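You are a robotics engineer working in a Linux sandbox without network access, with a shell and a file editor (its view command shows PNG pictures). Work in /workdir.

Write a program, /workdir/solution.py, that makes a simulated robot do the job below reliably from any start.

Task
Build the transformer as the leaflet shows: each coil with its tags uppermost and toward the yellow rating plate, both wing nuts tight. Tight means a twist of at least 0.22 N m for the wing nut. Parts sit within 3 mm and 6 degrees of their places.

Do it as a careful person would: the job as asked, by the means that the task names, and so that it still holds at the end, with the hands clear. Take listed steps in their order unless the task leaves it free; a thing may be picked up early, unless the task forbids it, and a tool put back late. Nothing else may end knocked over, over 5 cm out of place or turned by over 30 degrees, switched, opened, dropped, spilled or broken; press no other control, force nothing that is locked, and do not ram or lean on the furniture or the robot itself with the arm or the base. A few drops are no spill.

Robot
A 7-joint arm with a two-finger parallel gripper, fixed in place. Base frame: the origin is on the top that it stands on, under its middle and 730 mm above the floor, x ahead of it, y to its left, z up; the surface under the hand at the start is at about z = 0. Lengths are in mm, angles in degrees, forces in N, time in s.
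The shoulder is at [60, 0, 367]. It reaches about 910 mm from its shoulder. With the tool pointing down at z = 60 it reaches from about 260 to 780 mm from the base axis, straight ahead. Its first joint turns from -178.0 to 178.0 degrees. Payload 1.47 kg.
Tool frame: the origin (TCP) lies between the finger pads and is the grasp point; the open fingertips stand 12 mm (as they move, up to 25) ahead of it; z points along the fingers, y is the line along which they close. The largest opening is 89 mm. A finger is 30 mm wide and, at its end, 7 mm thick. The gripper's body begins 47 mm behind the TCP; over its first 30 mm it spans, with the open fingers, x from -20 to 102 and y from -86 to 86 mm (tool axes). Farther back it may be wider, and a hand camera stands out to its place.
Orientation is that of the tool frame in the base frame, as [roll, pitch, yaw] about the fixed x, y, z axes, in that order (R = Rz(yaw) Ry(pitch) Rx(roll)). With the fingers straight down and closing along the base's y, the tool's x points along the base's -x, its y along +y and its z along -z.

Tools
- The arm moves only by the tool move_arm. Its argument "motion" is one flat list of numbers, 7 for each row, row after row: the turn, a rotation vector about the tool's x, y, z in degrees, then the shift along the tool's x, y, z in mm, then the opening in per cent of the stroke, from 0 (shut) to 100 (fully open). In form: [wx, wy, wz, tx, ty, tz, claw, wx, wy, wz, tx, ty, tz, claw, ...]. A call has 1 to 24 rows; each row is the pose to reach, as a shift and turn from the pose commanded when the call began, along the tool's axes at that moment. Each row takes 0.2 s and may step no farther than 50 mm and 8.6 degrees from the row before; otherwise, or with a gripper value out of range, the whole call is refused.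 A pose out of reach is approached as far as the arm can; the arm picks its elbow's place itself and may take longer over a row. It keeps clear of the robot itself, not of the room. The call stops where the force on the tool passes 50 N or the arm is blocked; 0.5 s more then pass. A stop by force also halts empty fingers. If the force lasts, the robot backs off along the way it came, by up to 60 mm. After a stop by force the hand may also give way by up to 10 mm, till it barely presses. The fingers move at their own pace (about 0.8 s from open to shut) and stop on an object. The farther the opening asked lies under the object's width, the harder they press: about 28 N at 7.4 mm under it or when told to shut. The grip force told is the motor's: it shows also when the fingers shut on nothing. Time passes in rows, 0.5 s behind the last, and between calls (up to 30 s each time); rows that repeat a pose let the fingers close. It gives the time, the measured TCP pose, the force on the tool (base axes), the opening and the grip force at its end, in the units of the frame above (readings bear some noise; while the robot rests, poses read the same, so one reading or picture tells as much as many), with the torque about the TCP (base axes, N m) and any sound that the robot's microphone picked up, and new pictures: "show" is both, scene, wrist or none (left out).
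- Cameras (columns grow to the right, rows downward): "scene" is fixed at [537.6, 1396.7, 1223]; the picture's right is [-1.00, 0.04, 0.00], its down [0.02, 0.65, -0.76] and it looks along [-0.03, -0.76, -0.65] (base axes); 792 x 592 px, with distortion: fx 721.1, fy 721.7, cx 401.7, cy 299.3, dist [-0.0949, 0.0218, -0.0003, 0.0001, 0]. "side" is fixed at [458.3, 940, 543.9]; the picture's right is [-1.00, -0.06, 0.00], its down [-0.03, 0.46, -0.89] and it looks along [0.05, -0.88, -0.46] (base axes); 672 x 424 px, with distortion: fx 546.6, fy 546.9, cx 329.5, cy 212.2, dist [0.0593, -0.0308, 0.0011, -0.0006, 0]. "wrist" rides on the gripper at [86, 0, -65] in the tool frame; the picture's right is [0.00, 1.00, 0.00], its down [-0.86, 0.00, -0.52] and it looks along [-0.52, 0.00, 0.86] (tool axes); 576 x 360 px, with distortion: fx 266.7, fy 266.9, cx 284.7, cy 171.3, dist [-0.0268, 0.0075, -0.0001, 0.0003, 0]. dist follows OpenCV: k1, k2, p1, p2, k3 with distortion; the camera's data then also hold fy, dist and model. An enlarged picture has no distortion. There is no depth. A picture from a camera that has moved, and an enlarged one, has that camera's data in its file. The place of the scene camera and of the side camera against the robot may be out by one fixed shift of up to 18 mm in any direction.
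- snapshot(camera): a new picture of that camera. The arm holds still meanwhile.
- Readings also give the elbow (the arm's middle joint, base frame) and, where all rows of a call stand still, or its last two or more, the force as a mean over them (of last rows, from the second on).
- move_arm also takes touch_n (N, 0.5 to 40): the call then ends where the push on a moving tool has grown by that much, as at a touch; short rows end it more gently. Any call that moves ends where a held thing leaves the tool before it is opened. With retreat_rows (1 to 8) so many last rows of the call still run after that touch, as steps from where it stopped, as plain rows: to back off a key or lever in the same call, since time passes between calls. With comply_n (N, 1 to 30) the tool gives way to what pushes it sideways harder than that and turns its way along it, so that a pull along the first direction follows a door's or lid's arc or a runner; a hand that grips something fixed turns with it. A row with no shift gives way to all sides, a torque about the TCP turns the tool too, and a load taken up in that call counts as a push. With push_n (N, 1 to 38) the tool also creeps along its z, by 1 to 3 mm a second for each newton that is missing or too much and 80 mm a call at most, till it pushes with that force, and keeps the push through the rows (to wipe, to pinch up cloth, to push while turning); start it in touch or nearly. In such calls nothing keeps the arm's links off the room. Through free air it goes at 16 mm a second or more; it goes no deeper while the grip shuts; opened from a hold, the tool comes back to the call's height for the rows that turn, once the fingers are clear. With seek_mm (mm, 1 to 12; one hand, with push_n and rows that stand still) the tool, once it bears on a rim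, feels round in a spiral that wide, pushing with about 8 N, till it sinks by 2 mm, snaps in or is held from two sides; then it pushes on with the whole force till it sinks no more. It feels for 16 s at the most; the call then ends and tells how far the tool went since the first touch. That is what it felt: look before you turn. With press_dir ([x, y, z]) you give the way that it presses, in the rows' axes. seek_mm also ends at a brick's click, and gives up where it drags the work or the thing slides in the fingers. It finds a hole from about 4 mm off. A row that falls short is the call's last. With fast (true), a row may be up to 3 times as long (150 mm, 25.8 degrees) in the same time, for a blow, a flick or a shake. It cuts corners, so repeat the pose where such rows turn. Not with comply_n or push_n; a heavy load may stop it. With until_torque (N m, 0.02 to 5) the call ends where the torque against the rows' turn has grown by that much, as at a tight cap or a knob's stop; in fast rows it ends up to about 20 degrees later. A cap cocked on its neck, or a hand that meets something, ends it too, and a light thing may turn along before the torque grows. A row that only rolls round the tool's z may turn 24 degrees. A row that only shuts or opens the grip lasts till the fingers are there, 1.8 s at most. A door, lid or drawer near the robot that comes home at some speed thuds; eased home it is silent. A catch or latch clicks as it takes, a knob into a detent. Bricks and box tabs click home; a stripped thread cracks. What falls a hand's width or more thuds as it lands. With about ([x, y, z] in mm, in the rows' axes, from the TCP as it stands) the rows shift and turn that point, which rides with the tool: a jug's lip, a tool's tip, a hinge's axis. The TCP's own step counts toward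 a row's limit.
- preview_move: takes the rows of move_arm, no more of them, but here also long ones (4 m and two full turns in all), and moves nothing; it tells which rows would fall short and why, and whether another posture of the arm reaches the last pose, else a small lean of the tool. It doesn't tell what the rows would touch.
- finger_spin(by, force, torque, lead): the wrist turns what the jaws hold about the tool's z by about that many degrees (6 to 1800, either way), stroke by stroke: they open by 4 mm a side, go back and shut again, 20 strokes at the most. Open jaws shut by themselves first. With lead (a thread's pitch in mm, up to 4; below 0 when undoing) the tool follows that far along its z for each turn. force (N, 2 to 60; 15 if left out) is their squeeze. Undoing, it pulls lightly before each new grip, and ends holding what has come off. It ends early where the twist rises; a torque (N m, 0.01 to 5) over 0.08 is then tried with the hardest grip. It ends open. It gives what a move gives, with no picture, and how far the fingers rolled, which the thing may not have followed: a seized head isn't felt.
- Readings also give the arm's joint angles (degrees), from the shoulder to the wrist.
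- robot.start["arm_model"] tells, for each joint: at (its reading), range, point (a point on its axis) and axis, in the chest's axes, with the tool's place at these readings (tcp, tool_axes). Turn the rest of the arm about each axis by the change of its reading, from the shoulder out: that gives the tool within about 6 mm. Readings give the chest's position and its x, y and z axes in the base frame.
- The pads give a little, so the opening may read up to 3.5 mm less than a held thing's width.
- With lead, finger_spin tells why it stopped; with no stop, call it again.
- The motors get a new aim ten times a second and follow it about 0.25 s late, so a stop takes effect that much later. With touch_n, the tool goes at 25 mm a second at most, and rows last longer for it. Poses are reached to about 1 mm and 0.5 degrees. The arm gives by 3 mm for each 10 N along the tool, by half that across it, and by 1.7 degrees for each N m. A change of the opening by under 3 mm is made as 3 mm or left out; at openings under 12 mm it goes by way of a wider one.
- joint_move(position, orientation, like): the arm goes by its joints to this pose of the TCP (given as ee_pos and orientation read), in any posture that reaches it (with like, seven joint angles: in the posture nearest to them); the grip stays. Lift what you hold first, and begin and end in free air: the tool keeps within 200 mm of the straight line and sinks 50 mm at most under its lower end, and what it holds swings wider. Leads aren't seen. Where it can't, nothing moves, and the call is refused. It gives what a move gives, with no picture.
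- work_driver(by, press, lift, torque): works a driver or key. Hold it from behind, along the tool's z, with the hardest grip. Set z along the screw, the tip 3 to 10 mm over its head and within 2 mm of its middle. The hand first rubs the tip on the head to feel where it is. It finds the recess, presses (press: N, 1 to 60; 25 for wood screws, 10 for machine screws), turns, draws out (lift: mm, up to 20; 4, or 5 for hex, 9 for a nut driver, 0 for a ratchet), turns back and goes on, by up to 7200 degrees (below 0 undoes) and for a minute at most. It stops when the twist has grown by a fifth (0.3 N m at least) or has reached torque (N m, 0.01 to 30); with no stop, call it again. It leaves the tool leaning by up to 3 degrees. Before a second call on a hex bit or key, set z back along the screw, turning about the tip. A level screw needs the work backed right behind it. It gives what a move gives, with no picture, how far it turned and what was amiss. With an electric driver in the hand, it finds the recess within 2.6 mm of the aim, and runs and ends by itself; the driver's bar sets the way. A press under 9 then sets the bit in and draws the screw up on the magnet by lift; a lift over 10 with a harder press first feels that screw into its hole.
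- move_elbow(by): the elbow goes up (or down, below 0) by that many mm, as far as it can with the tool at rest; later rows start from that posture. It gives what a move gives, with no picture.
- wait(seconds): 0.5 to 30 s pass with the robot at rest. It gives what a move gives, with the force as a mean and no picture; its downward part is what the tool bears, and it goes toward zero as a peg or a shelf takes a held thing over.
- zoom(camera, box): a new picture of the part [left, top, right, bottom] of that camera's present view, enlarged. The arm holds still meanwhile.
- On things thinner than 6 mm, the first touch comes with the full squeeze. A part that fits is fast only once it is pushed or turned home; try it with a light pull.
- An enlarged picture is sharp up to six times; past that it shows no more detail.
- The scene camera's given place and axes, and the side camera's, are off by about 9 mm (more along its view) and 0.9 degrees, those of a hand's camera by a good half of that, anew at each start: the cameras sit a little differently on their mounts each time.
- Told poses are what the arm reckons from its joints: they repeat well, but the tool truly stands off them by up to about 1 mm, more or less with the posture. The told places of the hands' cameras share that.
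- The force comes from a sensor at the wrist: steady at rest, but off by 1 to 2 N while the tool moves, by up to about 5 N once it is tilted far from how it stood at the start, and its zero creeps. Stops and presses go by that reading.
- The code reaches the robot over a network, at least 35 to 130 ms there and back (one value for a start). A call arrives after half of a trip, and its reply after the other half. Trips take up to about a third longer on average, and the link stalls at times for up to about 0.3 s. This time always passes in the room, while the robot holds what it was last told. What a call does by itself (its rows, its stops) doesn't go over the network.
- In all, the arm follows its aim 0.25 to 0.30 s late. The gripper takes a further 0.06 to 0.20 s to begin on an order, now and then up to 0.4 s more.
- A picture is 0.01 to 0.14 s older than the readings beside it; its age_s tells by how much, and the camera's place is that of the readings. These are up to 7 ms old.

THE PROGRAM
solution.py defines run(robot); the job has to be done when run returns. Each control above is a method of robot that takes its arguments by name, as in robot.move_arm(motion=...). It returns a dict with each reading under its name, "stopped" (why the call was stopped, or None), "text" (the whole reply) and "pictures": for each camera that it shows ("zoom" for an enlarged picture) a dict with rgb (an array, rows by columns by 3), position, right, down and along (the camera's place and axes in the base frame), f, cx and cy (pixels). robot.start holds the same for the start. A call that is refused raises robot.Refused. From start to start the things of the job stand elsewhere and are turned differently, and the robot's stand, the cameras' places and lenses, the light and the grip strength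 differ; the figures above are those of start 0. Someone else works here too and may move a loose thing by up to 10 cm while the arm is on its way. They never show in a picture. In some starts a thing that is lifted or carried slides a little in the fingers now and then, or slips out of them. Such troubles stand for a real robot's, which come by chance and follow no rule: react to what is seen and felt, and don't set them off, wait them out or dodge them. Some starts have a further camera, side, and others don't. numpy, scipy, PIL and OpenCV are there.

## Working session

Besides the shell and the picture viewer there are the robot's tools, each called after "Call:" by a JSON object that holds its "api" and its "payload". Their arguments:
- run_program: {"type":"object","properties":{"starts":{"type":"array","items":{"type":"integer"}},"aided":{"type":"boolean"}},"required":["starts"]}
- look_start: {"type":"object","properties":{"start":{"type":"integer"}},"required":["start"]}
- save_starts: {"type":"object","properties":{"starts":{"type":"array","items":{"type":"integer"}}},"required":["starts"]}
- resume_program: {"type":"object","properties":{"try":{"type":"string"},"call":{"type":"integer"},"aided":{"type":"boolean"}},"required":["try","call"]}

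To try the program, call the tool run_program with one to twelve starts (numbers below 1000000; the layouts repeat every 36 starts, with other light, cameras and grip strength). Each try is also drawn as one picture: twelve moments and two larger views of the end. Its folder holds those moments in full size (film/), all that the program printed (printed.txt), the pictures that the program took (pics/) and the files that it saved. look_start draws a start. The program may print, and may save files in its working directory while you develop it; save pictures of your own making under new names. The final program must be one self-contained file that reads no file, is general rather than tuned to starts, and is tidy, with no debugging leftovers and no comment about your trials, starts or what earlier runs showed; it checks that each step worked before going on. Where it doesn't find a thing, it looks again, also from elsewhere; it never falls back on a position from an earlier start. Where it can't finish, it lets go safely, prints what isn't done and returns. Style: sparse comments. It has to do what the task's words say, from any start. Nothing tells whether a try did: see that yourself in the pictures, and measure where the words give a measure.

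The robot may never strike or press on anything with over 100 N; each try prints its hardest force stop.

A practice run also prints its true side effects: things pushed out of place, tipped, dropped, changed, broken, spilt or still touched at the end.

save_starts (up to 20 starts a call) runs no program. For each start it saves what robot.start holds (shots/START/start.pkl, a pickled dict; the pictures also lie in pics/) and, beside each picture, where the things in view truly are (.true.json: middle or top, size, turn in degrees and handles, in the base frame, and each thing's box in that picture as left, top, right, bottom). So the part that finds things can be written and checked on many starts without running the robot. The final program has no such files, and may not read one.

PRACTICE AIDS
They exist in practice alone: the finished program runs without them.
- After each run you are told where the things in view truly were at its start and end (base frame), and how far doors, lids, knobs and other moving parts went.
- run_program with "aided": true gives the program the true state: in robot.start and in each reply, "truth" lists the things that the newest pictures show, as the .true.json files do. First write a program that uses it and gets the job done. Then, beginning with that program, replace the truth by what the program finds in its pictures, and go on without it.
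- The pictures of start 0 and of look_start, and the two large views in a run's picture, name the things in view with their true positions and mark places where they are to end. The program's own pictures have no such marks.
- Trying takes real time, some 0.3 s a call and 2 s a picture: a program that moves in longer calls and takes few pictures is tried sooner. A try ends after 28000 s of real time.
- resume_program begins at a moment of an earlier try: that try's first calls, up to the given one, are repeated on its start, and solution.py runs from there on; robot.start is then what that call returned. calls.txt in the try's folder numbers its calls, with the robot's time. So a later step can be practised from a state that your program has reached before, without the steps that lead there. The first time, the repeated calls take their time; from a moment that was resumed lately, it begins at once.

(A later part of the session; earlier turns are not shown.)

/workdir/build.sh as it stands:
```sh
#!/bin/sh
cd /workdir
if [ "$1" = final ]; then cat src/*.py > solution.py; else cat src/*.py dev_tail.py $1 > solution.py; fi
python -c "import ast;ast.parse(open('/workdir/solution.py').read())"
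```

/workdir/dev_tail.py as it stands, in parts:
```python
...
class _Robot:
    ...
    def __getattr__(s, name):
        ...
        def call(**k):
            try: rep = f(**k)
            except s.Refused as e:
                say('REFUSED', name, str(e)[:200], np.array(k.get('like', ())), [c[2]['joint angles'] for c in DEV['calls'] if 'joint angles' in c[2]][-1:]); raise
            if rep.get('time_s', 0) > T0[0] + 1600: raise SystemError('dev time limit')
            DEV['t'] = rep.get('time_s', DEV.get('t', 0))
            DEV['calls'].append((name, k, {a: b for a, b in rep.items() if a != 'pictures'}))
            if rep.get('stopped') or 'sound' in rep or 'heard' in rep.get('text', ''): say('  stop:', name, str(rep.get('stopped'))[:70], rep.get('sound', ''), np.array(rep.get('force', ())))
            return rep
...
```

```bash
cd /workdir && cat src/h_plan.py; cat lg.sh; cat tab.txt | head -50
```

```text
# ---------------------------------------------------------------- planning

LIFT, STEEP = 55, 13
OVER_CORE = STUD_TOP + 12
REGRIP = 100


@dataclass(eq=False)
class Pinch:
    """Two sides to hold a thing by, and how deep and how far aside their middle may lie on the pads."""
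    axis: np.ndarray
    centre: np.ndarray
    width: float
    depths: tuple = ()
    least_depth: float = 0
    slides: tuple = (0, -9, 9)
    rolls: tuple = tuple(range(0, 360, 15))
    flat: bool = True
    cost: float = 0

    def held(self, tool, T):
        """A thing's pose in the tool's frame once the fingers have closed on it."""
        T = inverse(tool) @ T
        centre, normal = apply(T, self.centre), T[:3, :3] @ self.axis
        R = swing(normal, np.sign(normal[1]) * Y) if self.flat else np.eye(3)
        return pose(R, centre * (1, 0, 1)) @ shift(*-centre) @ T


@dataclass(eq=False)
class Handling:
    """How a kind is held, which of its poses are the same, and its rests with the regrips they cost."""
    pinches: list
    same: list
    rests: list


def symmetries(step, height=None):
    flips = [SAME] if height is None else [SAME, shift(z=height) @ turn(0, 180)]
    return [turn(2, yaw) @ flip for yaw in range(0, 360, step) for flip in flips]


def coil_handling(height):
    half = height / 2
    pinches = [Pinch(X, half * Z, 50, (half - 2, half - 7, 0), -8),
               Pinch(Z, half * Z, height, (15, 5), -10, cost=5)]
    return Handling(pinches, [SAME], [(Z, 0), (-Y, 1), (-Z, 2), (X, 2), (-X, 2)])


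WINGS = Pinch(Y, 15 * Z, 3.4, (4,), 3, (0,), (180,))
ONE_WING = [Pinch(Y, 15 * Z + 14 * side * X, 3.4, (5, 3), 1, (0, -5, 5),
                  tuple(180 + side * np.array((30, 45, 60, 75, 90))), cost=20) for side in (-1, 1)]
WING_TIPS = Pinch(X, 18 * Z, 38, flat=False)
NUT_ENDS = Pinch(Z, 10.5 * Z, 21, cost=20)
HANDLING = {
    COLLAR: Handling([Pinch(axis, 3 * Z, 47.6, (6, 4, 1.8), -1) for axis in (X, Y)],
                     symmetries(90, 6), [(Z, 0), (-Z, 0)]),
    YELLOW: coil_handling(30),
    GREEN: coil_handling(24),
    YOKE: Handling([Pinch(Y, 12 * Z, 25, (9, 5, 1), -4), Pinch(Z, 12 * Z, 24, (9, 5, 1), -4)],
                   symmetries(180, 24), [(Z, 0), (-Z, 0), (X, 1), (-X, 1), (Y, 2), (-Y, 2)]),
    STRAP: Handling([Pinch(Y, 2.25 * Z, 30, (6, 4, 1.3), -0.5)], symmetries(180, 4.5), [(Z, 0), (-Z, 0)]),
    NUT: Handling([WINGS, *ONE_WING], symmetries(30),
                  [(Z, 0), *((rot(2, roll) @ Y, 1) for roll in (0, 17, -17, 180, 163, -163))])}


@dataclass(eq=False)
class Seat:
    """Where a part belongs, in the frame of the core."""
    kind: Kind
    x: float
    z: float

    @property
    def pose(self):
        return shift(self.x, 0, self.z)

    @property
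    def rim(self):
        """The height at which the part meets the leg or the stud."""
        return LEG_TOP if self.z < LEG_TOP else STUD_TOP

    @property
    def slack(self):
        """How high over its seat the part may be let go to slide down."""
        return LEG_TOP - 10 - self.z if self.z < LEG_TOP else 3


SEATS = [*(Seat(kind, x, z) for kind, z in ((COLLAR, 36), (YELLOW, 42), (COLLAR, 72), (GREEN, 78)) for x in LEGS),
         Seat(YOKE, 0, LEG_TOP), Seat(STRAP, 0, 129), *(Seat(NUT, x, 133.5) for x in LEGS)]


@dataclass(eq=False)
class Grip:
    cost: float
    pinch: Pinch
    tool: np.ndarray
    opening: float = 0
    slant: float = 0
    grazing: bool = False
    push: np.ndarray = None

    def raised(self, height):
        """The tool's pose on its way in, which runs along the pads and ends steeply."""
        up = Z - self.tool[:3, 1] * self.tool[2, 1]
        back = self.tool[:3, 2] - up * self.tool[2, 2] / up[2]
        return shift(*height * up / up[2] - self.slant * max(height - STEEP, 0) * unit(back)) @ self.tool


def lean(tools):
    return np.degrees(np.arccos(np.clip(-tools[..., 2, 2], -1, 1)))


def squared(thing):
    """A thing's pose, with a tilt taken out that is too small to be true."""
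    up = thing.pose[2, :3]
    axis = np.round(up / np.abs(up).max() * 0.51)
    if angle(up, axis) > (7 if thing.kind is NUT and axis[2] else 3):
        return thing.pose
    return nudged(thing.pose, thing.middle, np.r_[np.radians(rotvec(swing(thing.pose[:3, :3] @ axis, Z))), 0, 0, 0])


def grazing_grips(T):
    """A lying nut's wings are so low that the fingers have to close along the ground."""
    lowest, grips = apply(T, NUT.shape.vertices)[:, 2].min(), []
    for pinch, (x, z), steepest in ((WING_TIPS, WING[2], 0.45), (NUT_ENDS, WING[3], 0.25)):
        normal, centre = T[:3, :3] @ pinch.axis, apply(T, pinch.centre)
        touched = apply(T, [(side * x, 1.7 * np.sign(T[2, 1]), z) for side in (-1, 1)])
        for ground, side, tilt, slide in itertools.product(
                {lowest, max(lowest, BOARD_TOP)}, (-90, 90), range(-44, 45, 11), (0, -5, 5, -9, 9, -11.5, 11.5)):
            R = rot(2, heading(normal) + side) @ rot(0, 180) @ rot(1, tilt)
            tip = centre + slide * R[:, 0]
            tip += R[:, 2] * (ground + 15 * abs(R[2, 0]) - tip[2]) / R[2, 2]
            across, _, ahead = ((touched - tip) @ R).T
            margin = min(15 - np.abs(across).max(), -ahead.max())
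            if margin > 1.2 and abs(normal[2]) < steepest:
                cost = pinch.cost + (REGRIP + abs(tilt) if tilt else 0) + 4 * max(5 - margin, 0) + 0.3 * abs(slide)
                tool = pose(R, tip + Z - fingertip(pinch.width) * R[:, 2])
                grips.append(Grip(cost + ground - lowest, pinch, tool, grazing=True))
    return grips


def all_grips(kind, T, present):
    """All ways to close the fingers on a thing, the plainest first."""
    grips = grazing_grips(T) if kind is NUT else []
    for pinch in HANDLING[kind].pinches:
        normal, centre = T[:3, :3] @ pinch.axis, apply(T, pinch.centre)
        slope = 90 - angle(normal, Z)
        roll, side, depth, slide = np.array(list(
            itertools.product(pinch.rolls, (0, 180), pinch.depths, pinch.slides))).T
        offsets = pose(rot(2, 0 * side), np.c_[-slide, 0 * slide, depth - fingertip(pinch.width)])
        square = T @ pose(swing(Y, pinch.axis), pinch.centre) @ turn(1, roll) @ turn(2, side) @ offsets
        for skew in {0, -round(slope), -12, 12, -24, 24}:
            if abs(slope + skew) > 40 or abs(skew) > 30:
                continue
            tools = nudged(square, centre, np.r_[np.radians(skew) * unit(np.cross(normal, Z)), 0, 0, 0])
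            costs = (pinch.cost + 0.4 * lean(tools) + abs(skew) + 0.8 * np.abs(slide)
                     + 15 * (max(pinch.depths) - depth) / (max(pinch.depths) - pinch.least_depth))
            deep = depth - pinch.width / 2 * np.sin(np.radians(abs(skew))) >= pinch.least_depth
            good = (lean(tools) < 70) & deep
            grips += [Grip(cost, pinch, tool) for cost, tool in zip(costs[good], tools[good])]
    for grip in grips:
        grip.cost += 2 * norm(grip.tool[:3, 0] - present[:3, 0])
    return sorted(grips, key=lambda grip: grip.cost)


def clear(space, width, tools):
    """Whether there is room for the hand to hold a thing of this width, and to let go."""
    return not (space.blocks(hand_shape(round(width + 7)), tools) or space.blocks(finger_shape(round(width)), tools))


def placement(bench, space, seat, held, width):
    """The best way to put a held part on: cost, its pose on the core, and how far it has to slide."""
    if seat.kind is NUT and (width > 8 or angle(held[:3, 2], -Z) > 3 or norm(held[:2, 3]) > 1):
        return None
    found = []
    for same in HANDLING[seat.kind].same:
        tool = bench.core @ seat.pose @ same @ inverse(held)
        if lean(tool) > 50:
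            continue
        top, slide = OVER_CORE - seat.z, None
        for rise in np.r_[np.arange(top, seat.slack, -8), np.arange(seat.slack, 0, -3), 0]:
            if not clear(space, width, shift(z=rise) @ tool):
                break
            slide = rise
        if slide is not None and slide <= seat.slack:
            posture = space.posture(shift(z=top) @ tool, bench.arm.joints, [shift(z=slide) @ tool])
            if posture is not None:
                wrist = 0.2 * abs(posture[6] + 120) if seat.kind is NUT else 0.02 * abs(posture[6])
                cost = 0.3 * lean(tool) + 0.2 * slide + 0.02 * strain(posture[None])[0] + wrist
                found.append((cost, seat.pose @ same, slide))
    return min(found, key=lambda way: way[0], default=None)


def set_downs(kind, held, width, spare=0):
    """The ways to stand a held thing on the bench, best first: cost, and its pose over the origin."""
    wrist, found = -held[2, :3], []
    for up, regrips in HANDLING[kind].rests:
        for tipped in range(0, 31, 6) if kind is NUT and not regrips else (0,):
            side = from_rotvec(tipped * unit(np.cross(up, wrist))) @ up
            T = pose(swing(side, Z), -swing(side, Z) @ kind.shape.middle)
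            T[2, 3] -= apply(T, kind.shape.vertices)[:, 2].min()
            for fall in ((0.5, 2, 3.5) if kind is NUT else (0.5, 3, 6)) if angle(side, wrist) < 70 else ():
                if clear(BARE_BENCH, width, shift(z=fall - spare) @ T @ inverse(held)):
                    cost = REGRIP * (1 + regrips) + 0.3 * angle(side, wrist) + tipped + 7 * fall
                    found.append((cost, shift(z=fall) @ T))
                    break
    return sorted(found, key=lambda way: way[0])


def plain_set_down(kind, held, width):
    """A held thing's pose over the origin with the fingers straight down, however it then lies."""
    T = turn(0, 180) @ held
    lowest = min(apply(T, kind.shape.vertices)[:, 2].min(), -fingertip(width + 7) - 1.5)
    return shift(z=0.5 - lowest) @ T


def free_spots(bench, size):
    """Open places on the bench and the boards, where the arm reaches from all sides; near ones first."""
    space, room, spots = bench.space(), Shape(), []
    room.block(span(size), span(size), (2, 80))
    decks = [bench.room @ grid(range(-560, 561, 40), range(-260, 101, 40), [0])]
    decks += [shift(z=BOARD_TOP) @ board @ grid(range(size - 130, 131 - size, 20), range(size - 110, 111 - size, 20), [0])
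              for board in bench.boards.values()]
    places = [T for T in np.concatenate(decks) if not space.blocks(room, T)]
    places.sort(key=lambda T: max(abs(norm((T[:3, 3] - SHOULDER)[:2]) - 450), 50) + 0.3 * gap(T, bench.arm.tool)[0])
    for T in places:
        if all(norm(T[:3, 3] - spot) > 70 for spot in spots):
            spots.append(T[:3, 3])
    return spots[:6]


def free_place(bench, kind, held, width):
    """A pose in which to set a held thing down."""
    space, spots = bench.space(), free_spots(bench, 45 if kind is NUT else 65)
    ways = [T for _, T in set_downs(kind, held, width)] + [plain_set_down(kind, held, width)]
    for T, spot in itertools.product(ways, spots):
        found = []
        for place in shift(*spot) @ turn(2, range(0, 360, 30)) @ T:
            tool = place @ inverse(held)
            posture = space.posture(shift(z=LIFT) @ tool, bench.arm.joints, [tool])
            if posture is not None and clear(space, width, tool):
                lying = kind is NUT and place[2, 2] < 0.5
                wings_inward = 100 * lying * place[:3, 2] @ unit((SHOULDER - spot) * (1, 1, 0))
                found.append((strain(posture[None])[0] + 0.2 * abs(posture[6]) + wings_inward, place))
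        if found:
            return min(found, key=lambda way: way[0])[1]
    return None


def finds_way_in(grip, extent, space, itself):
    """Sets the opening and the slant with which the hand gets to a grip."""
    for grip.opening in (round(extent) + 14, round(extent) + 7):
        hand = hand_shape(min(grip.opening, 88))
        if grip.opening < FULL_WIDTH and not space.blocks(hand, grip.tool):
            for grip.slant in (0, 1, 2.2) if lean(grip.tool) > 10 else (0,):
                way = np.array([grip.raised(height) for height in (0, 6, STEEP, 22, 32, 43, LIFT)])
                if not space.blocks(hand, way) and not itself.blocks(hand, way):
                    return True
    return False


def best_grip(bench, thing, seat):
    """The grip that gets a thing to its seat most simply, or with no seat, out of the way."""
    kind, T = thing.kind, squared(thing)
    error = bench.hover(kind.shape, T)
    error *= abs(error) < 3
    T = shift(z=-error) @ T
    space, itself = bench.space(but=thing), Space([(kind.shape, T, 1)])
    outlooks, best = {}, None
    for grip in all_grips(kind, T, bench.arm.tool):
        if best is not None and (grip.cost >= best.cost or len(outlooks) > 8 and best.cost < REGRIP):
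            break
        width, held = grip.pinch.width, grip.pinch.held(grip.tool, T)
        key = (width, *np.round(held * (10, 10, 10, 1)).ravel())
        if best is not None and grip.cost + outlooks.get(key, 0) >= best.cost:
            continue
        if space.blocks(finger_shape(round(width)), grip.tool):
            continue
        extent = 2 * np.abs(apply(inverse(grip.tool) @ T, kind.shape.vertices)[:, 1]).max()
        if not finds_way_in(grip, extent, space, itself):
            continue
        posture = space.posture(grip.raised(LIFT), bench.arm.joints, [grip.tool])
        if posture is None:
            continue
        if key not in outlooks:
            ways = [seat and placement(bench, space, seat, held, width), *set_downs(kind, held, width, 2)]
            outlooks[key] = min((way[0] for way in ways if way), default=np.inf)
        cost = (grip.cost + outlooks[key] + (8 if grip.opening < extent + 10 else 0) + 3 * grip.slant
                + 0.25 * max(abs(posture[4]) - 70, 0))
        if cost < (np.inf if best is None else best.cost):
            best = replace(grip, cost=cost, tool=shift(z=error) @ grip.tool)
    return best


def awkwardness(bench, around, thing, move):
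    """How cramped, how far out of easy reach and how near an edge a thing would be after a move."""
    place = thing.middle + move
    taller = around.frames[:, 2, 3] + around.halves[:, 2] > apply(thing.pose, thing.kind.shape.vertices)[:, 2].min() + 4
    room = beyond(place[None], around.frames[taller], around.halves[taller]).min()
    for board in bench.boards.values():
        room = min(room, abs((np.abs(apply(inverse(board), place)[:2]) - (130, 110)).max()))
    u, v, _ = apply(inverse(bench.room), place)
    return (max(abs(norm((place - SHOULDER)[:2]) - 470) - 150, 0) - min(room - thing.kind.shape.radius, 30)
            + 3 * max(abs(u) - 580, -v - 300, 0))


def pushing_tools(thing, ahead):
    """Poses of the shut fingers just behind a thing, upright or leaning over it."""
    points = apply(thing.pose, thing.kind.shape.vertices)
    for tilt, height, side in itertools.product((0, 20, 35, 50), (3, BOARD_TOP + 1.5), (90, -90)):
        if height < points[:, 2].max() - 3:
            R = rot(2, heading(ahead)) @ rot(1, tilt) @ rot(2, side) @ rot(0, 180)
            tip = thing.middle * (1, 1, 0) + (height + 7 * np.sin(np.radians(tilt))) * Z
            front = R[:, 1] * np.sign(R[:, 1] @ ahead)
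            behind = (((points - tip) @ front).min() - 14) / (front @ ahead)
            yield pose(R, tip + behind * ahead - fingertip(0) * R[:, 2])


def best_push(bench, thing):
    """How the shut fingers can push a thing to where it is easier to take, or None."""
    space, around = bench.space(but=thing), bench.space(-20, thing)
    moves = [length * rot(2, bearing) @ X for length in (45, 75, 110) for bearing in range(0, 360, 20)]
    costs = [awkwardness(bench, around, thing, move) + 0.15 * norm(move) for move in moves]
    limit = awkwardness(bench, around, thing, np.zeros(3)) + 15
    for k in np.argsort(costs)[:np.less(costs, limit).sum()]:
        steps = np.array([shift(*share * moves[k]) for share in np.linspace(0.2, 1, 5)])
        if around.blocks(thing.kind.shape, shift(z=3) @ steps @ thing.pose, -1.5):
            continue
        for tool in pushing_tools(thing, unit(moves[k])):
            grip = Grip(costs[k], None, tool, push=moves[k])
            way = np.r_[[grip.raised(height) for height in (LIFT, 25, 0)], steps @ tool]
            if not space.blocks(hand_shape(0), way):
                if space.posture(way[0], bench.arm.joints, way[[2, -1]]) is not None:
                    return grip
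    return None


#!/bin/sh
# compact log: lg.sh run [from-pattern]
sed -n "/${2:-install ====}/,\$p" runs/$1/debug.txt | grep -v '^  \(File\|  \)' | grep -v 'review \|^$' | awk '!/ hold True/ || ($0 !~ /moved \[[01]\.[0-9 ] +[01]\./)' | grep -v ' give z\| core True\| take -> \| put_on -> True\| slide_on -> True\|lower -> short -\?0\.\| approach -> ' | cut -c1-${3:-190}
== start 0 [461.4, -33.4, 277.1] ['scene', 'wrist', 'side'] 16
   clamp strap [222.0, -205.0, 20.0] r=302 [112.0, 30.0, 5.0] -43.0 0 [17.0, 22.0] 
   coil board [626.0, 223.0, 10.0] r=664 [260.0, 220.0, 20.0] -135.0 0 [0.0, 20.0] 
   green coil [295.0, -150.0, 21.0] r=330 [50.0, 61.0, 24.0] -133.0 0 [9.0, 33.0] 
   green coil [617.0, 178.0, 21.0] r=642 [50.0, 61.0, 24.0] -144.0 0 [9.0, 33.0] 
   laminated yoke [735.0, 151.0, 16.0] r=750 [97.0, 25.0, 24.0] 48.0 21 [0.0, 31.0] 
   transformer core [445.0, 50.0, 70.0] r=447 [160.0, 110.0, 141.0] -135.0 0 [0.0, 141.0] 
   transformer leaflet [565.0, -187.0, 133.0] r=595 [420.0, 193.0, 265.0] -132.0 0 [0.0, 265.0] 
   wing nut [193.0, -265.0, 11.0] r=327 [38.0, 15.0, 21.0] -160.0 0 [0.0, 21.0] 
   wing nut [787.0, 295.0, 8.0] r=840 [38.0, 15.0, 21.0] 141.0 90 [0.0, 15.0] 
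   yellow coil [377.0, -113.0, 24.0] r=393 [50.0, 61.0, 30.0] -167.0 0 [9.0, 39.0] 
   yellow coil [685.0, 393.0, 19.0] r=789 [50.0, 61.0, 30.0] -172.0 8 [-1.0, 40.0] 
   yoke board [252.0, -116.0, 10.0] r=277 [260.0, 220.0, 20.0] -133.0 0 [0.0, 20.0] 
== start 1 [379.9, 94.7, 371.3] ['scene', 'wrist', 'side'] 15
   clamp strap [298.0, -131.0, 20.0] r=325 [112.0, 30.0, 5.0] -6.0 0 [17.0, 22.0] 
   green coil [321.0, -43.0, 21.0] r=323 [50.0, 61.0, 24.0] -96.0 0 [9.0, 33.0] 
   green coil [390.0, 678.0, 12.0] r=782 [50.0, 61.0, 24.0] 120.0 0 [0.0, 24.0] 
   laminated yoke [202.0, 640.0, 19.0] r=671 [97.0, 25.0, 24.0] -37.0 10 [0.0, 37.0] 
   transformer core [280.0, 250.0, 70.0] r=375 [160.0, 110.0, 141.0] -90.0 0 [0.0, 141.0] 
   transformer leaflet [563.0, 365.0, 133.0] r=670 [420.0, 193.0, 265.0] -88.0 0 [0.0, 265.0] 
   wing nut [390.0, -48.0, 7.0] r=392 [38.0, 15.0, 21.0] -137.0 88 [-6.0, 21.0] 
   wing nut [408.0, 558.0, 8.0] r=691 [38.0, 15.0, 21.0] 92.0 90 [0.0, 15.0] 
   yellow coil [351.0, 24.0, 24.0] r=351 [50.0, 61.0, 30.0] 83.0 0 [9.0, 39.0] 
   yellow coil [385.0, 480.0, 24.0] r=615 [50.0, 61.0, 30.0] -174.0 0 [9.0, 39.0] 
   yoke board [267.0, -43.0, 10.0] r=270 [260.0, 220.0, 20.0] -96.0 0 [0.0, 20.0] 
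== start 2 [453.5, 91.9, 268.2] ['scene', 'wrist', 'side'] 14
   clamp strap [99.0, -361.0, 20.0] r=374 [112.0, 30.0, 5.0] -45.0 0 [17.0, 22.0] 
   coil board [484.0, 81.0, 10.0] r=490 [260.0, 220.0, 20.0] -135.0 0 [0.0, 20.0] 
   green coil [173.0, -307.0, 21.0] r=352 [50.0, 61.0, 24.0] -135.0 0 [9.0, 33.0] 
   green coil [567.0, 200.0, 19.0] r=601 [50.0, 61.0, 24.0] -29.0 11 [0.0, 38.0] 
   laminated yoke [643.0, 97.0, 21.0] r=650 [97.0, 25.0, 24.0] 25.0 0 [9.0, 33.0] 
   transformer core [304.0, -92.0, 70.0] r=317 [160.0, 110.0, 141.0] -135.0 0 [0.0, 141.0] 
   wing nut [98.0, -446.0, 8.0] r=456 [38.0, 15.0, 21.0] 150.0 90 [0.0, 15.0] 
   wing nut [487.0, 139.0, 17.0] r=506 [38.0, 15.0, 21.0] 122.0 90 [9.0, 24.0] 
   yellow coil [278.0, -301.0, 21.0] r=409 [50.0, 61.0, 30.0] -127.0 11 [0.0, 43.0] 
   yellow coil [572.0, -18.0, 20.0] r=572 [50.0, 61.0, 30.0] 97.0 10 [-1.0, 42.0] 
== start 3 [134.3, -403.8, 274.1] ['scene', 'wrist', 'side'] 15
   clamp strap [99.0, -361.0, 20.0] r=374 [112.0, 30.0, 5.0] -45.0 0 [17.0, 22.0] 
   green coil [173.0, -307.0, 21.0] r=352 [50.0, 61.0, 24.0] -135.0 0 [9.0, 33.0] 
   green coil [595.0, 75.0, 21.0] r=599 [50.0, 61.0, 24.0] 58.0 0 [9.0, 33.0] 
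   laminated yoke [578.0, 196.0, 21.0] r=610 [97.0, 25.0, 24.0] 59.0 0 [9.0, 33.0] 
   transformer core [304.0, -92.0, 70.0] r=317 [160.0, 110.0, 141.0] -135.0 0 [0.0, 141.0] 
   transformer leaflet [387.0, -365.0, 133.0] r=531 [420.0, 193.0, 265.0] -141.0 0 [0.0, 265.0] 
   wing nut [25.0, -286.0, 20.0] r=287 [38.0, 15.0, 21.0] -135.0 0 [9.0, 30.0] 
   wing nut [393.0, 151.0, 8.0] r=421 [38.0, 15.0, 21.0] -59.0 86 [-6.0, 22.0] 
   yellow coil [39.0, -437.0, 15.0] r=438 [50.0, 61.0, 30.0] 27.0 0 [0.0, 30.0] 
   yellow coil [500.0, 29.0, 24.0] r=500 [50.0, 61.0, 30.0] -91.0 0 [9.0, 39.0] 
   yoke board [131.0, -272.0, 10.0] r=301 [260.0, 220.0, 20.0] -135.0 0 [0.0, 20.0] 
== start 4 [311.2, -216.4, 340.7] ['scene', 'wrist', 'side'] 15
   clamp strap [109.0, -312.0, 20.0] r=330 [112.0, 30.0, 5.0] -46.0 0 [17.0, 22.0] 
```

```bash
cd /workdir && sed -i 's/T0\[0\] + 1600/T0[0] + 2200/' dev_tail.py && ./build.sh && grep -c truth solution.py
```

```text
2
```

Call:
{"api": "run_program", "payload": {"starts": [39,40]}}

```text
start 39: the program ran to its end; ended at 898 s after 569 calls; force stops 0; side effects: none; picture: runs/023_start39/film.png
truly, at the start (base frame, mm): fibre collar middle [420.0, 61.0, 19.0], turned -127.0 degrees; fibre collar middle [469.0, 124.0, 19.0], turned -127.0 degrees; yellow coil middle [500.0, 29.0, 24.0], turned -91.0 degrees; green coil middle [595.0, 75.0, 21.0], turned 58.0 degrees; fibre collar middle [159.0, -180.0, 19.0], turned -135.0 degrees; fibre collar middle [103.0, -237.0, 19.0], turned -135.0 degrees; yellow coil middle [39.0, -437.0, 15.0], turned 27.0 degrees; green coil middle [173.0, -307.0, 21.0], turned -135.0 degrees; laminated yoke middle [578.0, 196.0, 21.0], turned 59.0 degrees; clamp strap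 middle [99.0, -361.0, 20.0], turned -45.0 degrees; wing nut middle [393.0, 151.0, 8.0], turned -59.0 degrees; wing nut middle [25.0, -286.0, 20.0], turned -135.0 degrees; transformer leaflet middle [387.0, -365.0, 133.0], turned -141.0 degrees; yoke board middle [131.0, -272.0, 10.0], turned -135.0 degrees; transformer core middle [304.0, -92.0, 70.0], turned -135.0 degrees
truly, at the end (base frame, mm): fibre collar middle [278.0, -117.0, 39.0], turned -135.0 degrees; fibre collar middle [329.0, -66.0, 39.0], turned -45.0 degrees; yellow coil middle [326.0, -62.0, 57.0], turned -136.0 degrees; green coil middle [275.0, -114.0, 90.0], turned -135.0 degrees; fibre collar middle [330.0, -66.0, 75.0], turned 135.0 degrees; fibre collar middle [279.0, -117.0, 75.0], turned -135.0 degrees; yellow coil middle [275.0, -113.0, 57.0], turned -135.0 degrees; green coil middle [326.0, -62.0, 90.0], turned -135.0 degrees; laminated yoke middle [304.0, -91.0, 117.0], turned 45.0 degrees; clamp strap middle [304.0, -91.0, 131.0], turned 45.0 degrees; wing nut middle [279.0, -117.0, 144.0], turned 63.0 degrees; wing nut middle [329.0, -66.0, 144.0], turned -111.0 degrees; transformer core middle [304.0, -92.0, 70.0], turned -135.0 degrees; transformer leaflet middle [387.0, -365.0, 133.0], turned -141.0 degrees; yoke board middle [131.0, -272.0, 10.0], turned -135.0 degrees; coil board middle [508.0, 101.0, 10.0], turned -127.0 degrees
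explored t=102 pics=45 things=12 boards=2 leaflet=True
TROUBLE take the part slipped out
t=898 real=1404 cpu=175 calls=567

start 40: the program ran to its end; ended at 896 s after 522 calls; force stops 0; side effects: none; picture: runs/023_start40/film.png
truly, at the start (base frame, mm): fibre collar middle [428.0, 88.0, 19.0], turned -135.0 degrees; fibre collar middle [484.0, 145.0, 19.0], turned -135.0 degrees; yellow coil middle [545.0, -30.0, 22.0], turned 1.0 degrees; green coil middle [669.0, 227.0, 12.0], turned 149.0 degrees; fibre collar middle [173.0, -133.0, 19.0], turned -136.0 degrees; fibre collar middle [115.0, -188.0, 19.0], turned -136.0 degrees; yellow coil middle [241.0, -205.0, 24.0], turned -136.0 degrees; green coil middle [184.0, -260.0, 21.0], turned -136.0 degrees; laminated yoke middle [685.0, 103.0, 18.0], turned -104.0 degrees; clamp strap middle [109.0, -312.0, 20.0], turned -46.0 degrees; wing nut middle [533.0, 295.0, 8.0], turned -7.0 degrees; wing nut middle [67.0, -389.0, 8.0], turned -72.0 degrees; coil board middle [520.0, 117.0, 10.0], turned -135.0 degrees; transformer core middle [339.0, -57.0, 70.0], turned -135.0 degrees
truly, at the end (base frame, mm): fibre collar middle [364.0, -30.0, 39.0], turned -45.0 degrees; fibre collar middle [314.0, -82.0, 39.0], turned -135.0 degrees; yellow coil middle [310.0, -77.0, 57.0], turned -137.0 degrees; green coil middle [360.0, -26.0, 90.0], turned -135.0 degrees; fibre collar middle [365.0, -31.0, 75.0], turned -135.0 degrees; fibre collar middle [314.0, -82.0, 75.0], turned -46.0 degrees; yellow coil middle [361.0, -27.0, 57.0], turned -135.0 degrees; green coil middle [310.0, -77.0, 90.0], turned -135.0 degrees; laminated yoke middle [339.0, -55.0, 117.0], turned -135.0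 degrees; clamp strap middle [339.0, -56.0, 131.0], turned -135.0 degrees; wing nut middle [314.0, -82.0, 144.0], turned 59.0 degrees; wing nut middle [365.0, -31.0, 144.0], turned 66.0 degrees; transformer core middle [339.0, -56.0, 70.0], turned -135.0 degrees; yoke board middle [142.0, -224.0, 10.0], turned -136.0 degrees; transformer leaflet middle [536.0, -285.0, 133.0], turned -136.0 degrees; coil board middle [520.0, 117.0, 10.0], turned -135.0 degrees
explored t=118 pics=48 things=12 boards=2 leaflet=True
t=896 real=1363 cpu=182 calls=518
```

```bash
cd /workdir && ./lg.sh 023_start39 "======== wing nut" 230 | head -120
```

```text
[361 508s] install ======== wing nut -36 133.5
[361 508s] choose -> wing nut [  24.2 -286.8   19.5] tilt 0 yaw 45 m71 s0.74 p[43, 93] cost 1 Y lean 0 tcp [  24.2 -286.8   44.5] open 29 slant 0  
[364 513s] add wing nut [  24.3 -286.7   19.5] tilt 1 yaw 45 m69 s0.74 p[43, 93, 137]
[380 531s] start_nut off [-36.    0.6 142.8] J7 -117.2
[381 533s]   stop: move_arm stopped in row 7: the force on the tool changed by as much as was aske  [-0.9 -1.6  0. ]
[381 533s] lower -> short 4.7 z 175.5 F [-0.9 -1.6  0. ]
[385 541s] start_nut -> (True, array([330.2, -65.9, 174.6]), array([ 0. , -0.5,  0.2]))
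[407 629s]   stop: move_arm stopped in row 12: the torque grew by the amount asked; the commanded   [-0.1 -0.1  0.9]
[418 640s] snug -> True slack 0.01 J7 82.0 [-0.04, 0.09, 0.12, 0.15, 0.13, 0.15, 0.16, 0.21, 0.2, 0.2, 0.26, 0.37]
[418 640s] run_down -> (True, array([329.5, -66.5, 170.9]))
[421 642s] seated -> True [ 0.1 -0.1  1.5] [ 0.2 -0.4 26.8] m57 s0.70 p145
[421 642s] install ======== wing nut 36 133.5
[421 642s] choose -> wing nut [392.3 149.5   8.1] tilt 86 yaw -58 m74 s0.73 p[56] cost -23 push lean 0 tcp [408.5 121.5  34.7] open 0 slant 0  [-22.5  39.    0. ]
[425 648s] add wing nut [392.9 150.7   7.9] tilt 87 yaw -59 m75 s0.74 p[56, 146]
[434 661s] add wing nut [386.2 180.2   7.1] tilt 91 yaw -113 m75 s0.76 p[148]
[434 661s] push -> [-22.5  39.    0. ]
[434 661s] choose -> wing nut [386.2 180.2   7.1] tilt 91 yaw -113 m75 s0.76 p[148] cost 156 X lean 0 tcp [379.2 183.1  24.9] open 51 slant 0 graze 
[438 672s] add wing nut [386.3 179.6   7. ] tilt 90 yaw -113 m76 s0.75 p[148, 149]
[443 681s]   stop: move_arm stopped in row 7: the force on the tool changed by as much as was aske  [ 0.2 -0.1  1.4]
[443 681s] lower -> short 3.9 z 22.6 F [ 0.2 -0.1  1.4]
[446 685s]   stop: move_arm stopped in row 5: the held thing left the tool; the commanded pose is   [ 0.2 -0.3  0.9]
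[446 685s] take TROUBLE the part slipped out
[447 687s] look_about (['wing nut'], array([379.6, 181.9,  78.7]))
[448 691s] look_at -> (True, (array([379.6, 181.9,   0. ]), -35, 380))
[450 691s] rej wing nut [408.9 170.5  12.8] tilt 42 yaw -39 m25 s0.50 p[153]
[451 691s] rej None
[452 691s] rej None
[453 691s] rej None
[454 696s] look_at -> (True, (array([379.6, 181.9,   0. ]), 35, 380))
[456 696s] add wing nut [409.5 172.4  12.8] tilt 43 yaw -28 m64 s0.71 p[158]
[456 696s] choose -> wing nut [409.5 172.4  12.8] tilt 43 yaw -28 m64 s0.71 p[158] cost 25 Y lean 43 tcp [396.2 182.8  31.2] open 29 slant 0  
[461 705s] add wing nut [408.5 171.6  12.7] tilt 43 yaw -28 m66 s0.74 p[158, 159]
[469 714s] hold True held [-1.6  0.  37.2] rot [-0.   0.2  0. ] w 4.0 moved [2.  0.1] s0.63 p162
[469 714s] put_on -> False
[474 726s]   stop: move_arm stopped in row 10: the force on the tool changed by as much as was ask  [ 0.3 -0.6  1.1]
[474 726s] lower -> short 3.0 z 40.6 F [ 0.3 -0.6  1.1]
[477 729s] add wing nut [375.  236.4  10.5] tilt 1 yaw 31 m72 s0.79 p[164]
[477 729s] set_down -> [376.6 236.9   1.5]
[477 729s] choose -> wing nut [375.  236.4  10.5] tilt 1 yaw 31 m72 s0.79 p[164] cost 4 Y lean 0 tcp [375.  236.4  35.5] open 29 slant 0  
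[480 732s] add wing nut [375.  236.2  10.6] tilt 1 yaw 31 m71 s0.79 p[164, 165]
[498 751s] start_nut off [ 36.1  -0.1 144.3] J7 -128.0
[499 754s]   stop: move_arm stopped in row 11: the force on the tool changed by as much as was ask  [-1.3 -2.7  0.7]
[499 754s] lower -> short 1.9 z 175.2 F [-1.3 -2.7  0.7]
[503 762s] start_nut -> (True, array([ 279.9, -116.8,  174.4]), array([ 2.1,  2.4, -1.6]))
[525 849s]   stop: move_arm stopped in row 12: the torque grew by the amount asked; the commanded   [ 0.9 -1.5  0.7]
[535 859s] snug -> True slack 0.01 J7 69.6 [0.01, -0.1, 0.01, 0.09, 0.03, 0.11, 0.13, 0.25, 0.2, 0.32, 0.31, 0.39]
[535 859s] run_down -> (True, array([ 278.6, -117.5,  170.4]))
[538 861s] seated -> True [-0.2 -0.8 -0. ] [ 0.5 -0.2 20. ] m49 s0.68 p173
[539 861s] seated -> False [-0.1 -0.8  0.8] [ 0.7 -0.7 72.6] m1 s0.09 p174
[541 866s] look_at -> (True, (array([329.9, -66. , 133.4]), -40, 280))
[543 866s] seated -> True [0.4 0.2 1.9] [ 0.2 -0.8 26.7] m75 s0.76 p176
[553 880s] snug -> True slack 0.0 J7 -80.2 [0.0, 0.0, 0.0, 0.0, 0.0, 0.01, 0.0, -0.09, 0.35]
[555 883s] retighten -> True
[556 883s] seated -> True [-0.2  0.6  0.1] [-0.2  0.4 20.3] m54 s0.69 p178
[563 892s] snug -> True slack -0.01 J7 -84.2 [-0.09, 0.35, 0.0, 0.0, -0.01, -0.01, 0.0, -0.01, 0.08, 0.41]
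[565 895s] retighten -> True
```

View /workdir/runs/023_start39/film.png

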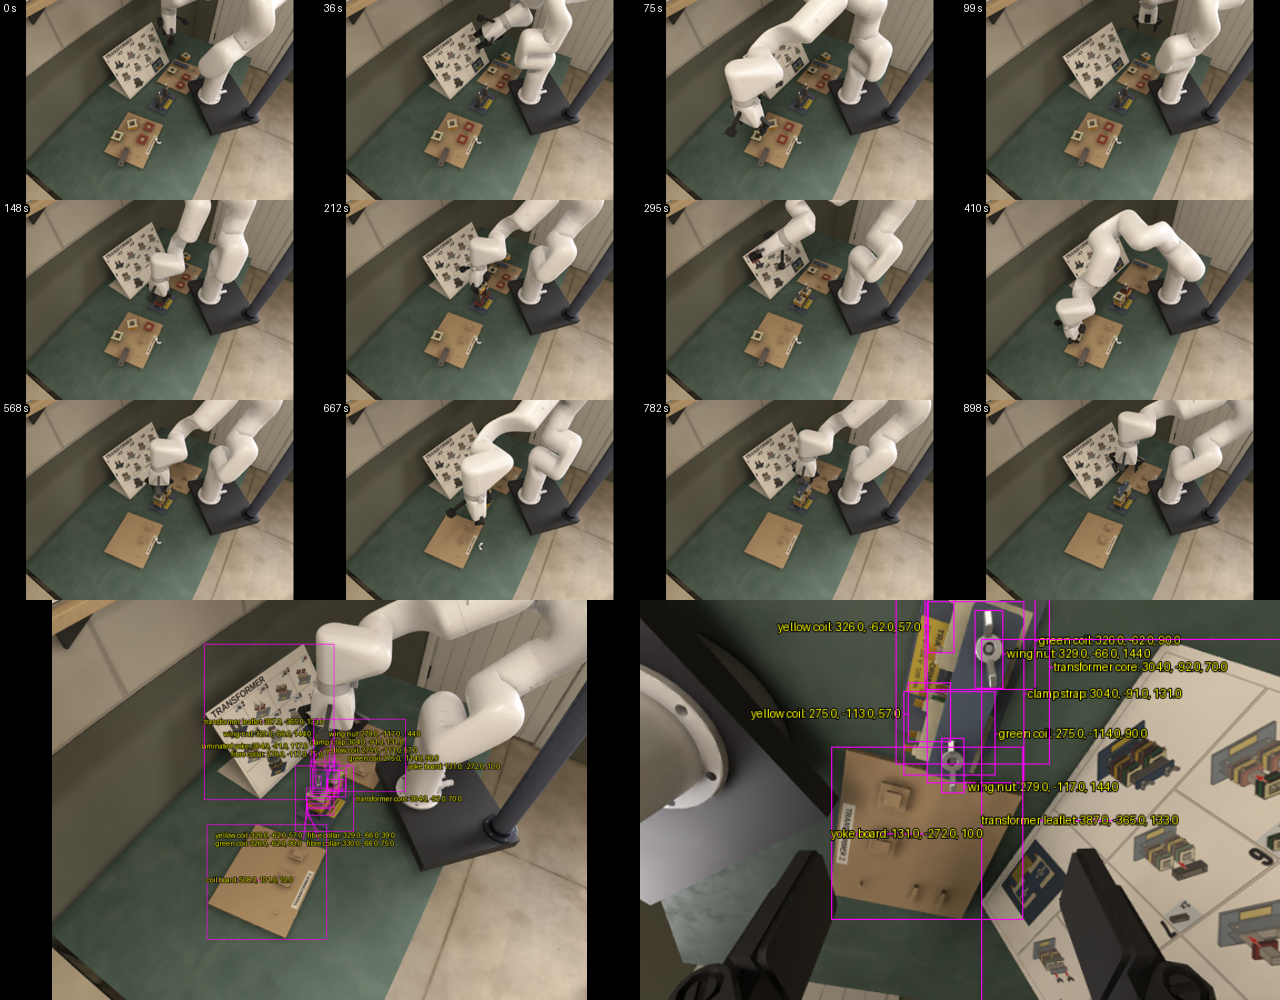

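```bash
cd /workdir && ./lg.sh 023_start40 "======== wing nut" 200 | grep -v 'add \|lower ->' | head -70
```

```text
[321 497s] install ======== wing nut -36 133.5
[321 497s] choose -> wing nut [  67.4 -388.6    7.7] tilt 89 yaw -71 m65 s0.74 p[26, 36] cost 151 X lean 0 tcp [  60.3 -391.    25.2] open 52 slant 0 graze 
[330 518s]   stop: move_arm stopped in row 7: the force on the tool changed by as much as was aske  [-0.6  0.   1.3]
[334 522s] hold True held [-19.8  -0.4  17.4] rot [0.1 1.  1.8] w 37.8 moved [1.8 2.4] s0.71 p141
[334 522s] put_on -> False
[343 542s] set_down -> [  75.5 -416.4    1.7]
[343 542s] choose -> wing nut [  72.2 -416.    10.5] tilt 1 yaw 90 m78 s0.78 p[143] cost 5 Y lean 0 tcp [  72.2 -416.    35.5] open 29 slant 0  
[358 566s] hold True held [-0.5  0.  35. ] rot [-0.  -0.3  0. ] w 3.8 moved [0. 0.] s0.65 p148
[364 570s] start_nut off [-36.    0.6 144. ] J7 -111.1
[365 573s]   stop: move_arm stopped in row 9: the force on the tool changed by as much as was aske  [-0.7  0.4  0.3]
[369 581s] start_nut -> (True, array([365.2, -30.7, 174.2]), array([-0.9,  0.1, -2.9]))
[391 669s]   stop: move_arm stopped in row 13: the torque grew by the amount asked; the commanded   [-0.2  0.1  0.8]
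[402 681s] snug -> True slack 0.0 J7 95.1 [-0.06, 0.09, 0.08, 0.13, 0.17, 0.15, 0.21, 0.18, 0.2, 0.21, 0.24, 0.39]
[402 681s] run_down -> (True, array([365.1, -30.1, 170.2]))
[405 683s] seated -> True [ 0.  -1.1  0. ] [-0.4  0.6 27.4] m54 s0.71 p152
[405 683s] install ======== wing nut 36 133.5
[405 683s] choose -> wing nut [534.4 296.    7.5] tilt 91 yaw -6 m74 s0.75 p[47] cost 216 X lean 0 tcp [534.2 293.5  25. ] open 52 slant 0 graze 
[415 699s]   stop: move_arm stopped in row 7: the force on the tool changed by as much as was aske  [-0.6  0.4  1. ]
[419 703s] put_on -> False
[422 708s] hold True held [-13.5  -0.8  17.7] rot [-0.5  3.2  2.4] w 37.8 moved [0.9 3.5] s0.68 p157
[424 715s]   stop: move_arm stopped in row 13: the force on the tool changed by as much as was ask  [-0.6  0.1  1.6]
[427 718s] set_down -> [441.4 293.9   5.3]
[427 718s] choose -> wing nut [446.4 293.3  10.4] tilt 1 yaw 62 m78 s0.77 p[158] cost 4 Y lean 0 tcp [446.4 293.3  35.4] open 29 slant 0  
[431 726s] rej wing nut [447.5 292.4  10.7] tilt 1 yaw 62 m31 s0.54 p[158, 159]
[449 746s] start_nut off [ 35.8   0.3 144.4] J7 -123.6
[450 749s]   stop: move_arm stopped in row 11: the force on the tool changed by as much as was ask  [-0.5  0.4  0.6]
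[454 758s] start_nut -> (True, array([315.1, -81.3, 174.2]), array([ 0.4,  3.6, -1.9]))
[476 844s]   stop: move_arm stopped in row 13: the torque grew by the amount asked; the commanded   [-1.1  0.7  0.6]
[487 856s] snug -> True slack 0.01 J7 82.3 [-0.08, 0.11, 0.12, 0.17, 0.2, 0.21, 0.25, 0.32, 0.33, 0.28, 0.31, 0.47]
[487 856s] run_down -> (True, array([314. , -81.9, 170.4]))
[490 858s] seated -> True [ 0.1 -0.5 -0. ] [-0.   0.3 17.5] m53 s0.71 p167
[491 858s] seated -> False [0. 0. 0.] [-0. -0.  0.] m0 s0.00 p168
[493 864s] look_at -> (True, (array([365.2, -30.4, 133.8]), -40, 280))
[495 864s] seated -> True [0.3 0.4 1.6] [-0.5 -0.1 26.8] m82 s0.79 p170
[504 878s] snug -> True slack 0.0 J7 -70.9 [0.0, 0.0, 0.0, 0.0, 0.0, 0.0, -0.1, 0.31, 0.38]
[506 881s] retighten -> True
[507 881s] seated -> True [-0.2  0.4  0.8] [-0.  -0.1 15.8] m56 s0.72 p172
[514 890s] snug -> True slack 0.0 J7 -75.3 [0.31, 0.38, 0.0, -0.01, -0.01, -0.01, -0.01, 0.0, 0.17, 0.52]
[516 893s] retighten -> True
```

```bash
cd /workdir && grep -h "seated" runs/023_start39/debug.txt runs/023_start40/debug.txt | cut -c1-120; grep -h "install ====" runs/023_start40/debug.txt; ls runs/023_start40; cat runs/023_start40/printed.txt | tail
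```

```text
[95 151s] seated -> True [-0.2  0.5  1. ] [0.8 0.3 0. ] m96 s0.75 p53
[123 192s] seated -> True [-0.3 -0.2  1. ] [-0.4 -0.1 -0.1] m107 s0.79 p63
[153 229s] seated -> True [-0.2  0.5  1.1] [ 1.   0.1 -1.2] m170 s0.77 p72
[179 269s] seated -> True [-1.1  0.2  0.6] [-1.3  0.2  0. ] m97 s0.74 p81
[213 320s] seated -> True [-0.9  1.2  0.9] [ 1.9 -3.3  0.5] m104 s0.77 p90
[239 356s] seated -> True [-0.8  1.   0.2] [ 0.5 -0.4 -0. ] m63 s0.65 p100
[268 397s] seated -> True [-0.8  0.8  0.9] [ 0.8  0.2 -0.1] m253 s0.85 p109
[293 433s] seated -> True [0.1 0.4 0.5] [-0.5  0.2  0.4] m146 s0.78 p118
[327 473s] seated -> True [ 0.1  0.4 -2.5] [-0.   2.1 -0.5] m78 s0.70 p127
[361 508s] seated -> True [ 0.3  0.2 -1.3] [ 0.2 -0.1 -0.1] m124 s0.87 p136
[421 642s] seated -> True [ 0.1 -0.1  1.5] [ 0.2 -0.4 26.8] m57 s0.70 p145
[538 861s] seated -> True [-0.2 -0.8 -0. ] [ 0.5 -0.2 20. ] m49 s0.68 p173
[539 861s] seated -> False [-0.1 -0.8  0.8] [ 0.7 -0.7 72.6] m1 s0.09 p174
[543 866s] seated -> True [0.4 0.2 1.9] [ 0.2 -0.8 26.7] m75 s0.76 p176
[556 883s] seated -> True [-0.2  0.6  0.1] [-0.2  0.4 20.3] m54 s0.69 p178
[94 158s] seated -> True [0.6 0.2 1.8] [0.8 0.1 0.2] m110 s0.81 p56
[118 195s] seated -> True [0.1 0.3 1.4] [ 0.  -0.1 -0.2] m108 s0.80 p65
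[144 231s] seated -> True [0.8 0.7 1. ] [0.9 0.1 0. ] m171 s0.79 p74
[168 270s] seated -> True [-0.5  1.1  0.7] [ 0.4  0.2 -1.7] m164 s0.74 p83
[193 307s] seated -> True [-0.1  0.9  0.9] [ 0.3  0.4 -0.3] m102 s0.80 p92
[224 355s] seated -> True [0.  0.5 1.2] [ 0.7 -0.1  0.1] m86 s0.72 p101
[250 394s] seated -> True [ 0.  -0.3  0.5] [-0.1 -0.1 -0.1] m112 s0.75 p110
[275 438s] seated -> True [0.3 0.3 0.4] [-0.5  0.1 -0.2] m112 s0.77 p119
[297 465s] seated -> True [ 0.3  0.  -1.2] [ 0.5  0.2 -0.1] m96 s0.80 p128
[321 497s] seated -> True [ 0.1  0.4 -0.7] [-0.2 -0.3  0.1] m129 s0.89 p137
[405 683s] seated -> True [ 0.  -1.1  0. ] [-0.4  0.6 27.4] m54 s0.71 p152
[490 858s] seated -> True [ 0.1 -0.5 -0. ] [-0.   0.3 17.5] m53 s0.71 p167
[491 858s] seated -> False [0. 0. 0.] [-0. -0.  0.] m0 s0.00 p168
[495 864s] seated -> True [0.3 0.4 1.6] [-0.5 -0.1 26.8] m82 s0.79 p170
[507 881s] seated -> True [-0.2  0.4  0.8] [-0.  -0.1 15.8] m56 s0.72 p172
[71 118s] install ======== collar -36 36
[94 158s] install ======== collar 36 36
[118 195s] install ======== yellow coil -36 42
[144 231s] install ======== yellow coil 36 42
[168 270s] install ======== collar -36 72
[193 307s] install ======== collar 36 72
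[224 355s] install ======== green coil -36 78
[250 394s] install ======== green coil 36 78
[275 438s] install ======== yoke 0 105
[297 465s] install ======== strap 0 129
[321 497s] install ======== wing nut -36 133.5
[405 683s] install ======== wing nut 36 133.5
calls.txt
debug.txt
dev.pkl
film
film.png
pics
printed.txt
solution.py
explored t=118 pics=48 things=12 boards=2 leaflet=True
t=896 real=1363 cpu=182 calls=518
```

```bash
cd /workdir
cat > sm.sh <<'E'
#!/bin/sh
# summary: sm.sh RUN
grep -h 'TROUBLE\|seated -> False\|REFUSED\|snug\|Traceback\|Error\|start_nut -> (False\|slide_on -> False\|refind\|core False\|hold False\|crack\|thud' runs/$1/debug.txt | cut -c1-${2:-150}
tail -n 2 runs/$1/printed.txt | cut -c1-200
E
chmod +x sm.sh; ./sm.sh 023_start39
```

```text
[193 294s] REFUSED joint_move it found no way there; nothing moved [ -12.4  -10.3  -17.8  144.7 -133.4  -16.6   15.4] [[7.4, -24.3, -35.2, 146.0, -111
[194 295s] REFUSED joint_move it found no way there; nothing moved [ -15.8  -15.   -13.5  142.6 -135.7  -22.5   19.4] [[7.4, -24.3, -35.2, 146.1, -111
[418 640s] snug -> True slack 0.01 J7 82.0 [-0.04, 0.09, 0.12, 0.15, 0.13, 0.15, 0.16, 0.21, 0.2, 0.2, 0.26, 0.37]
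[446 685s] take TROUBLE the part slipped out
[535 859s] snug -> True slack 0.01 J7 69.6 [0.01, -0.1, 0.01, 0.09, 0.03, 0.11, 0.13, 0.25, 0.2, 0.32, 0.31, 0.39]
[539 861s] seated -> False [-0.1 -0.8  0.8] [ 0.7 -0.7 72.6] m1 s0.09 p174
[553 880s] snug -> True slack 0.0 J7 -80.2 [0.0, 0.0, 0.0, 0.0, 0.0, 0.01, 0.0, -0.09, 0.35]
[563 892s] snug -> True slack -0.01 J7 -84.2 [-0.09, 0.35, 0.0, 0.0, -0.01, -0.01, 0.0, -0.01, 0.08, 0.41]
TROUBLE take the part slipped out
t=898 real=1404 cpu=175 calls=567
```

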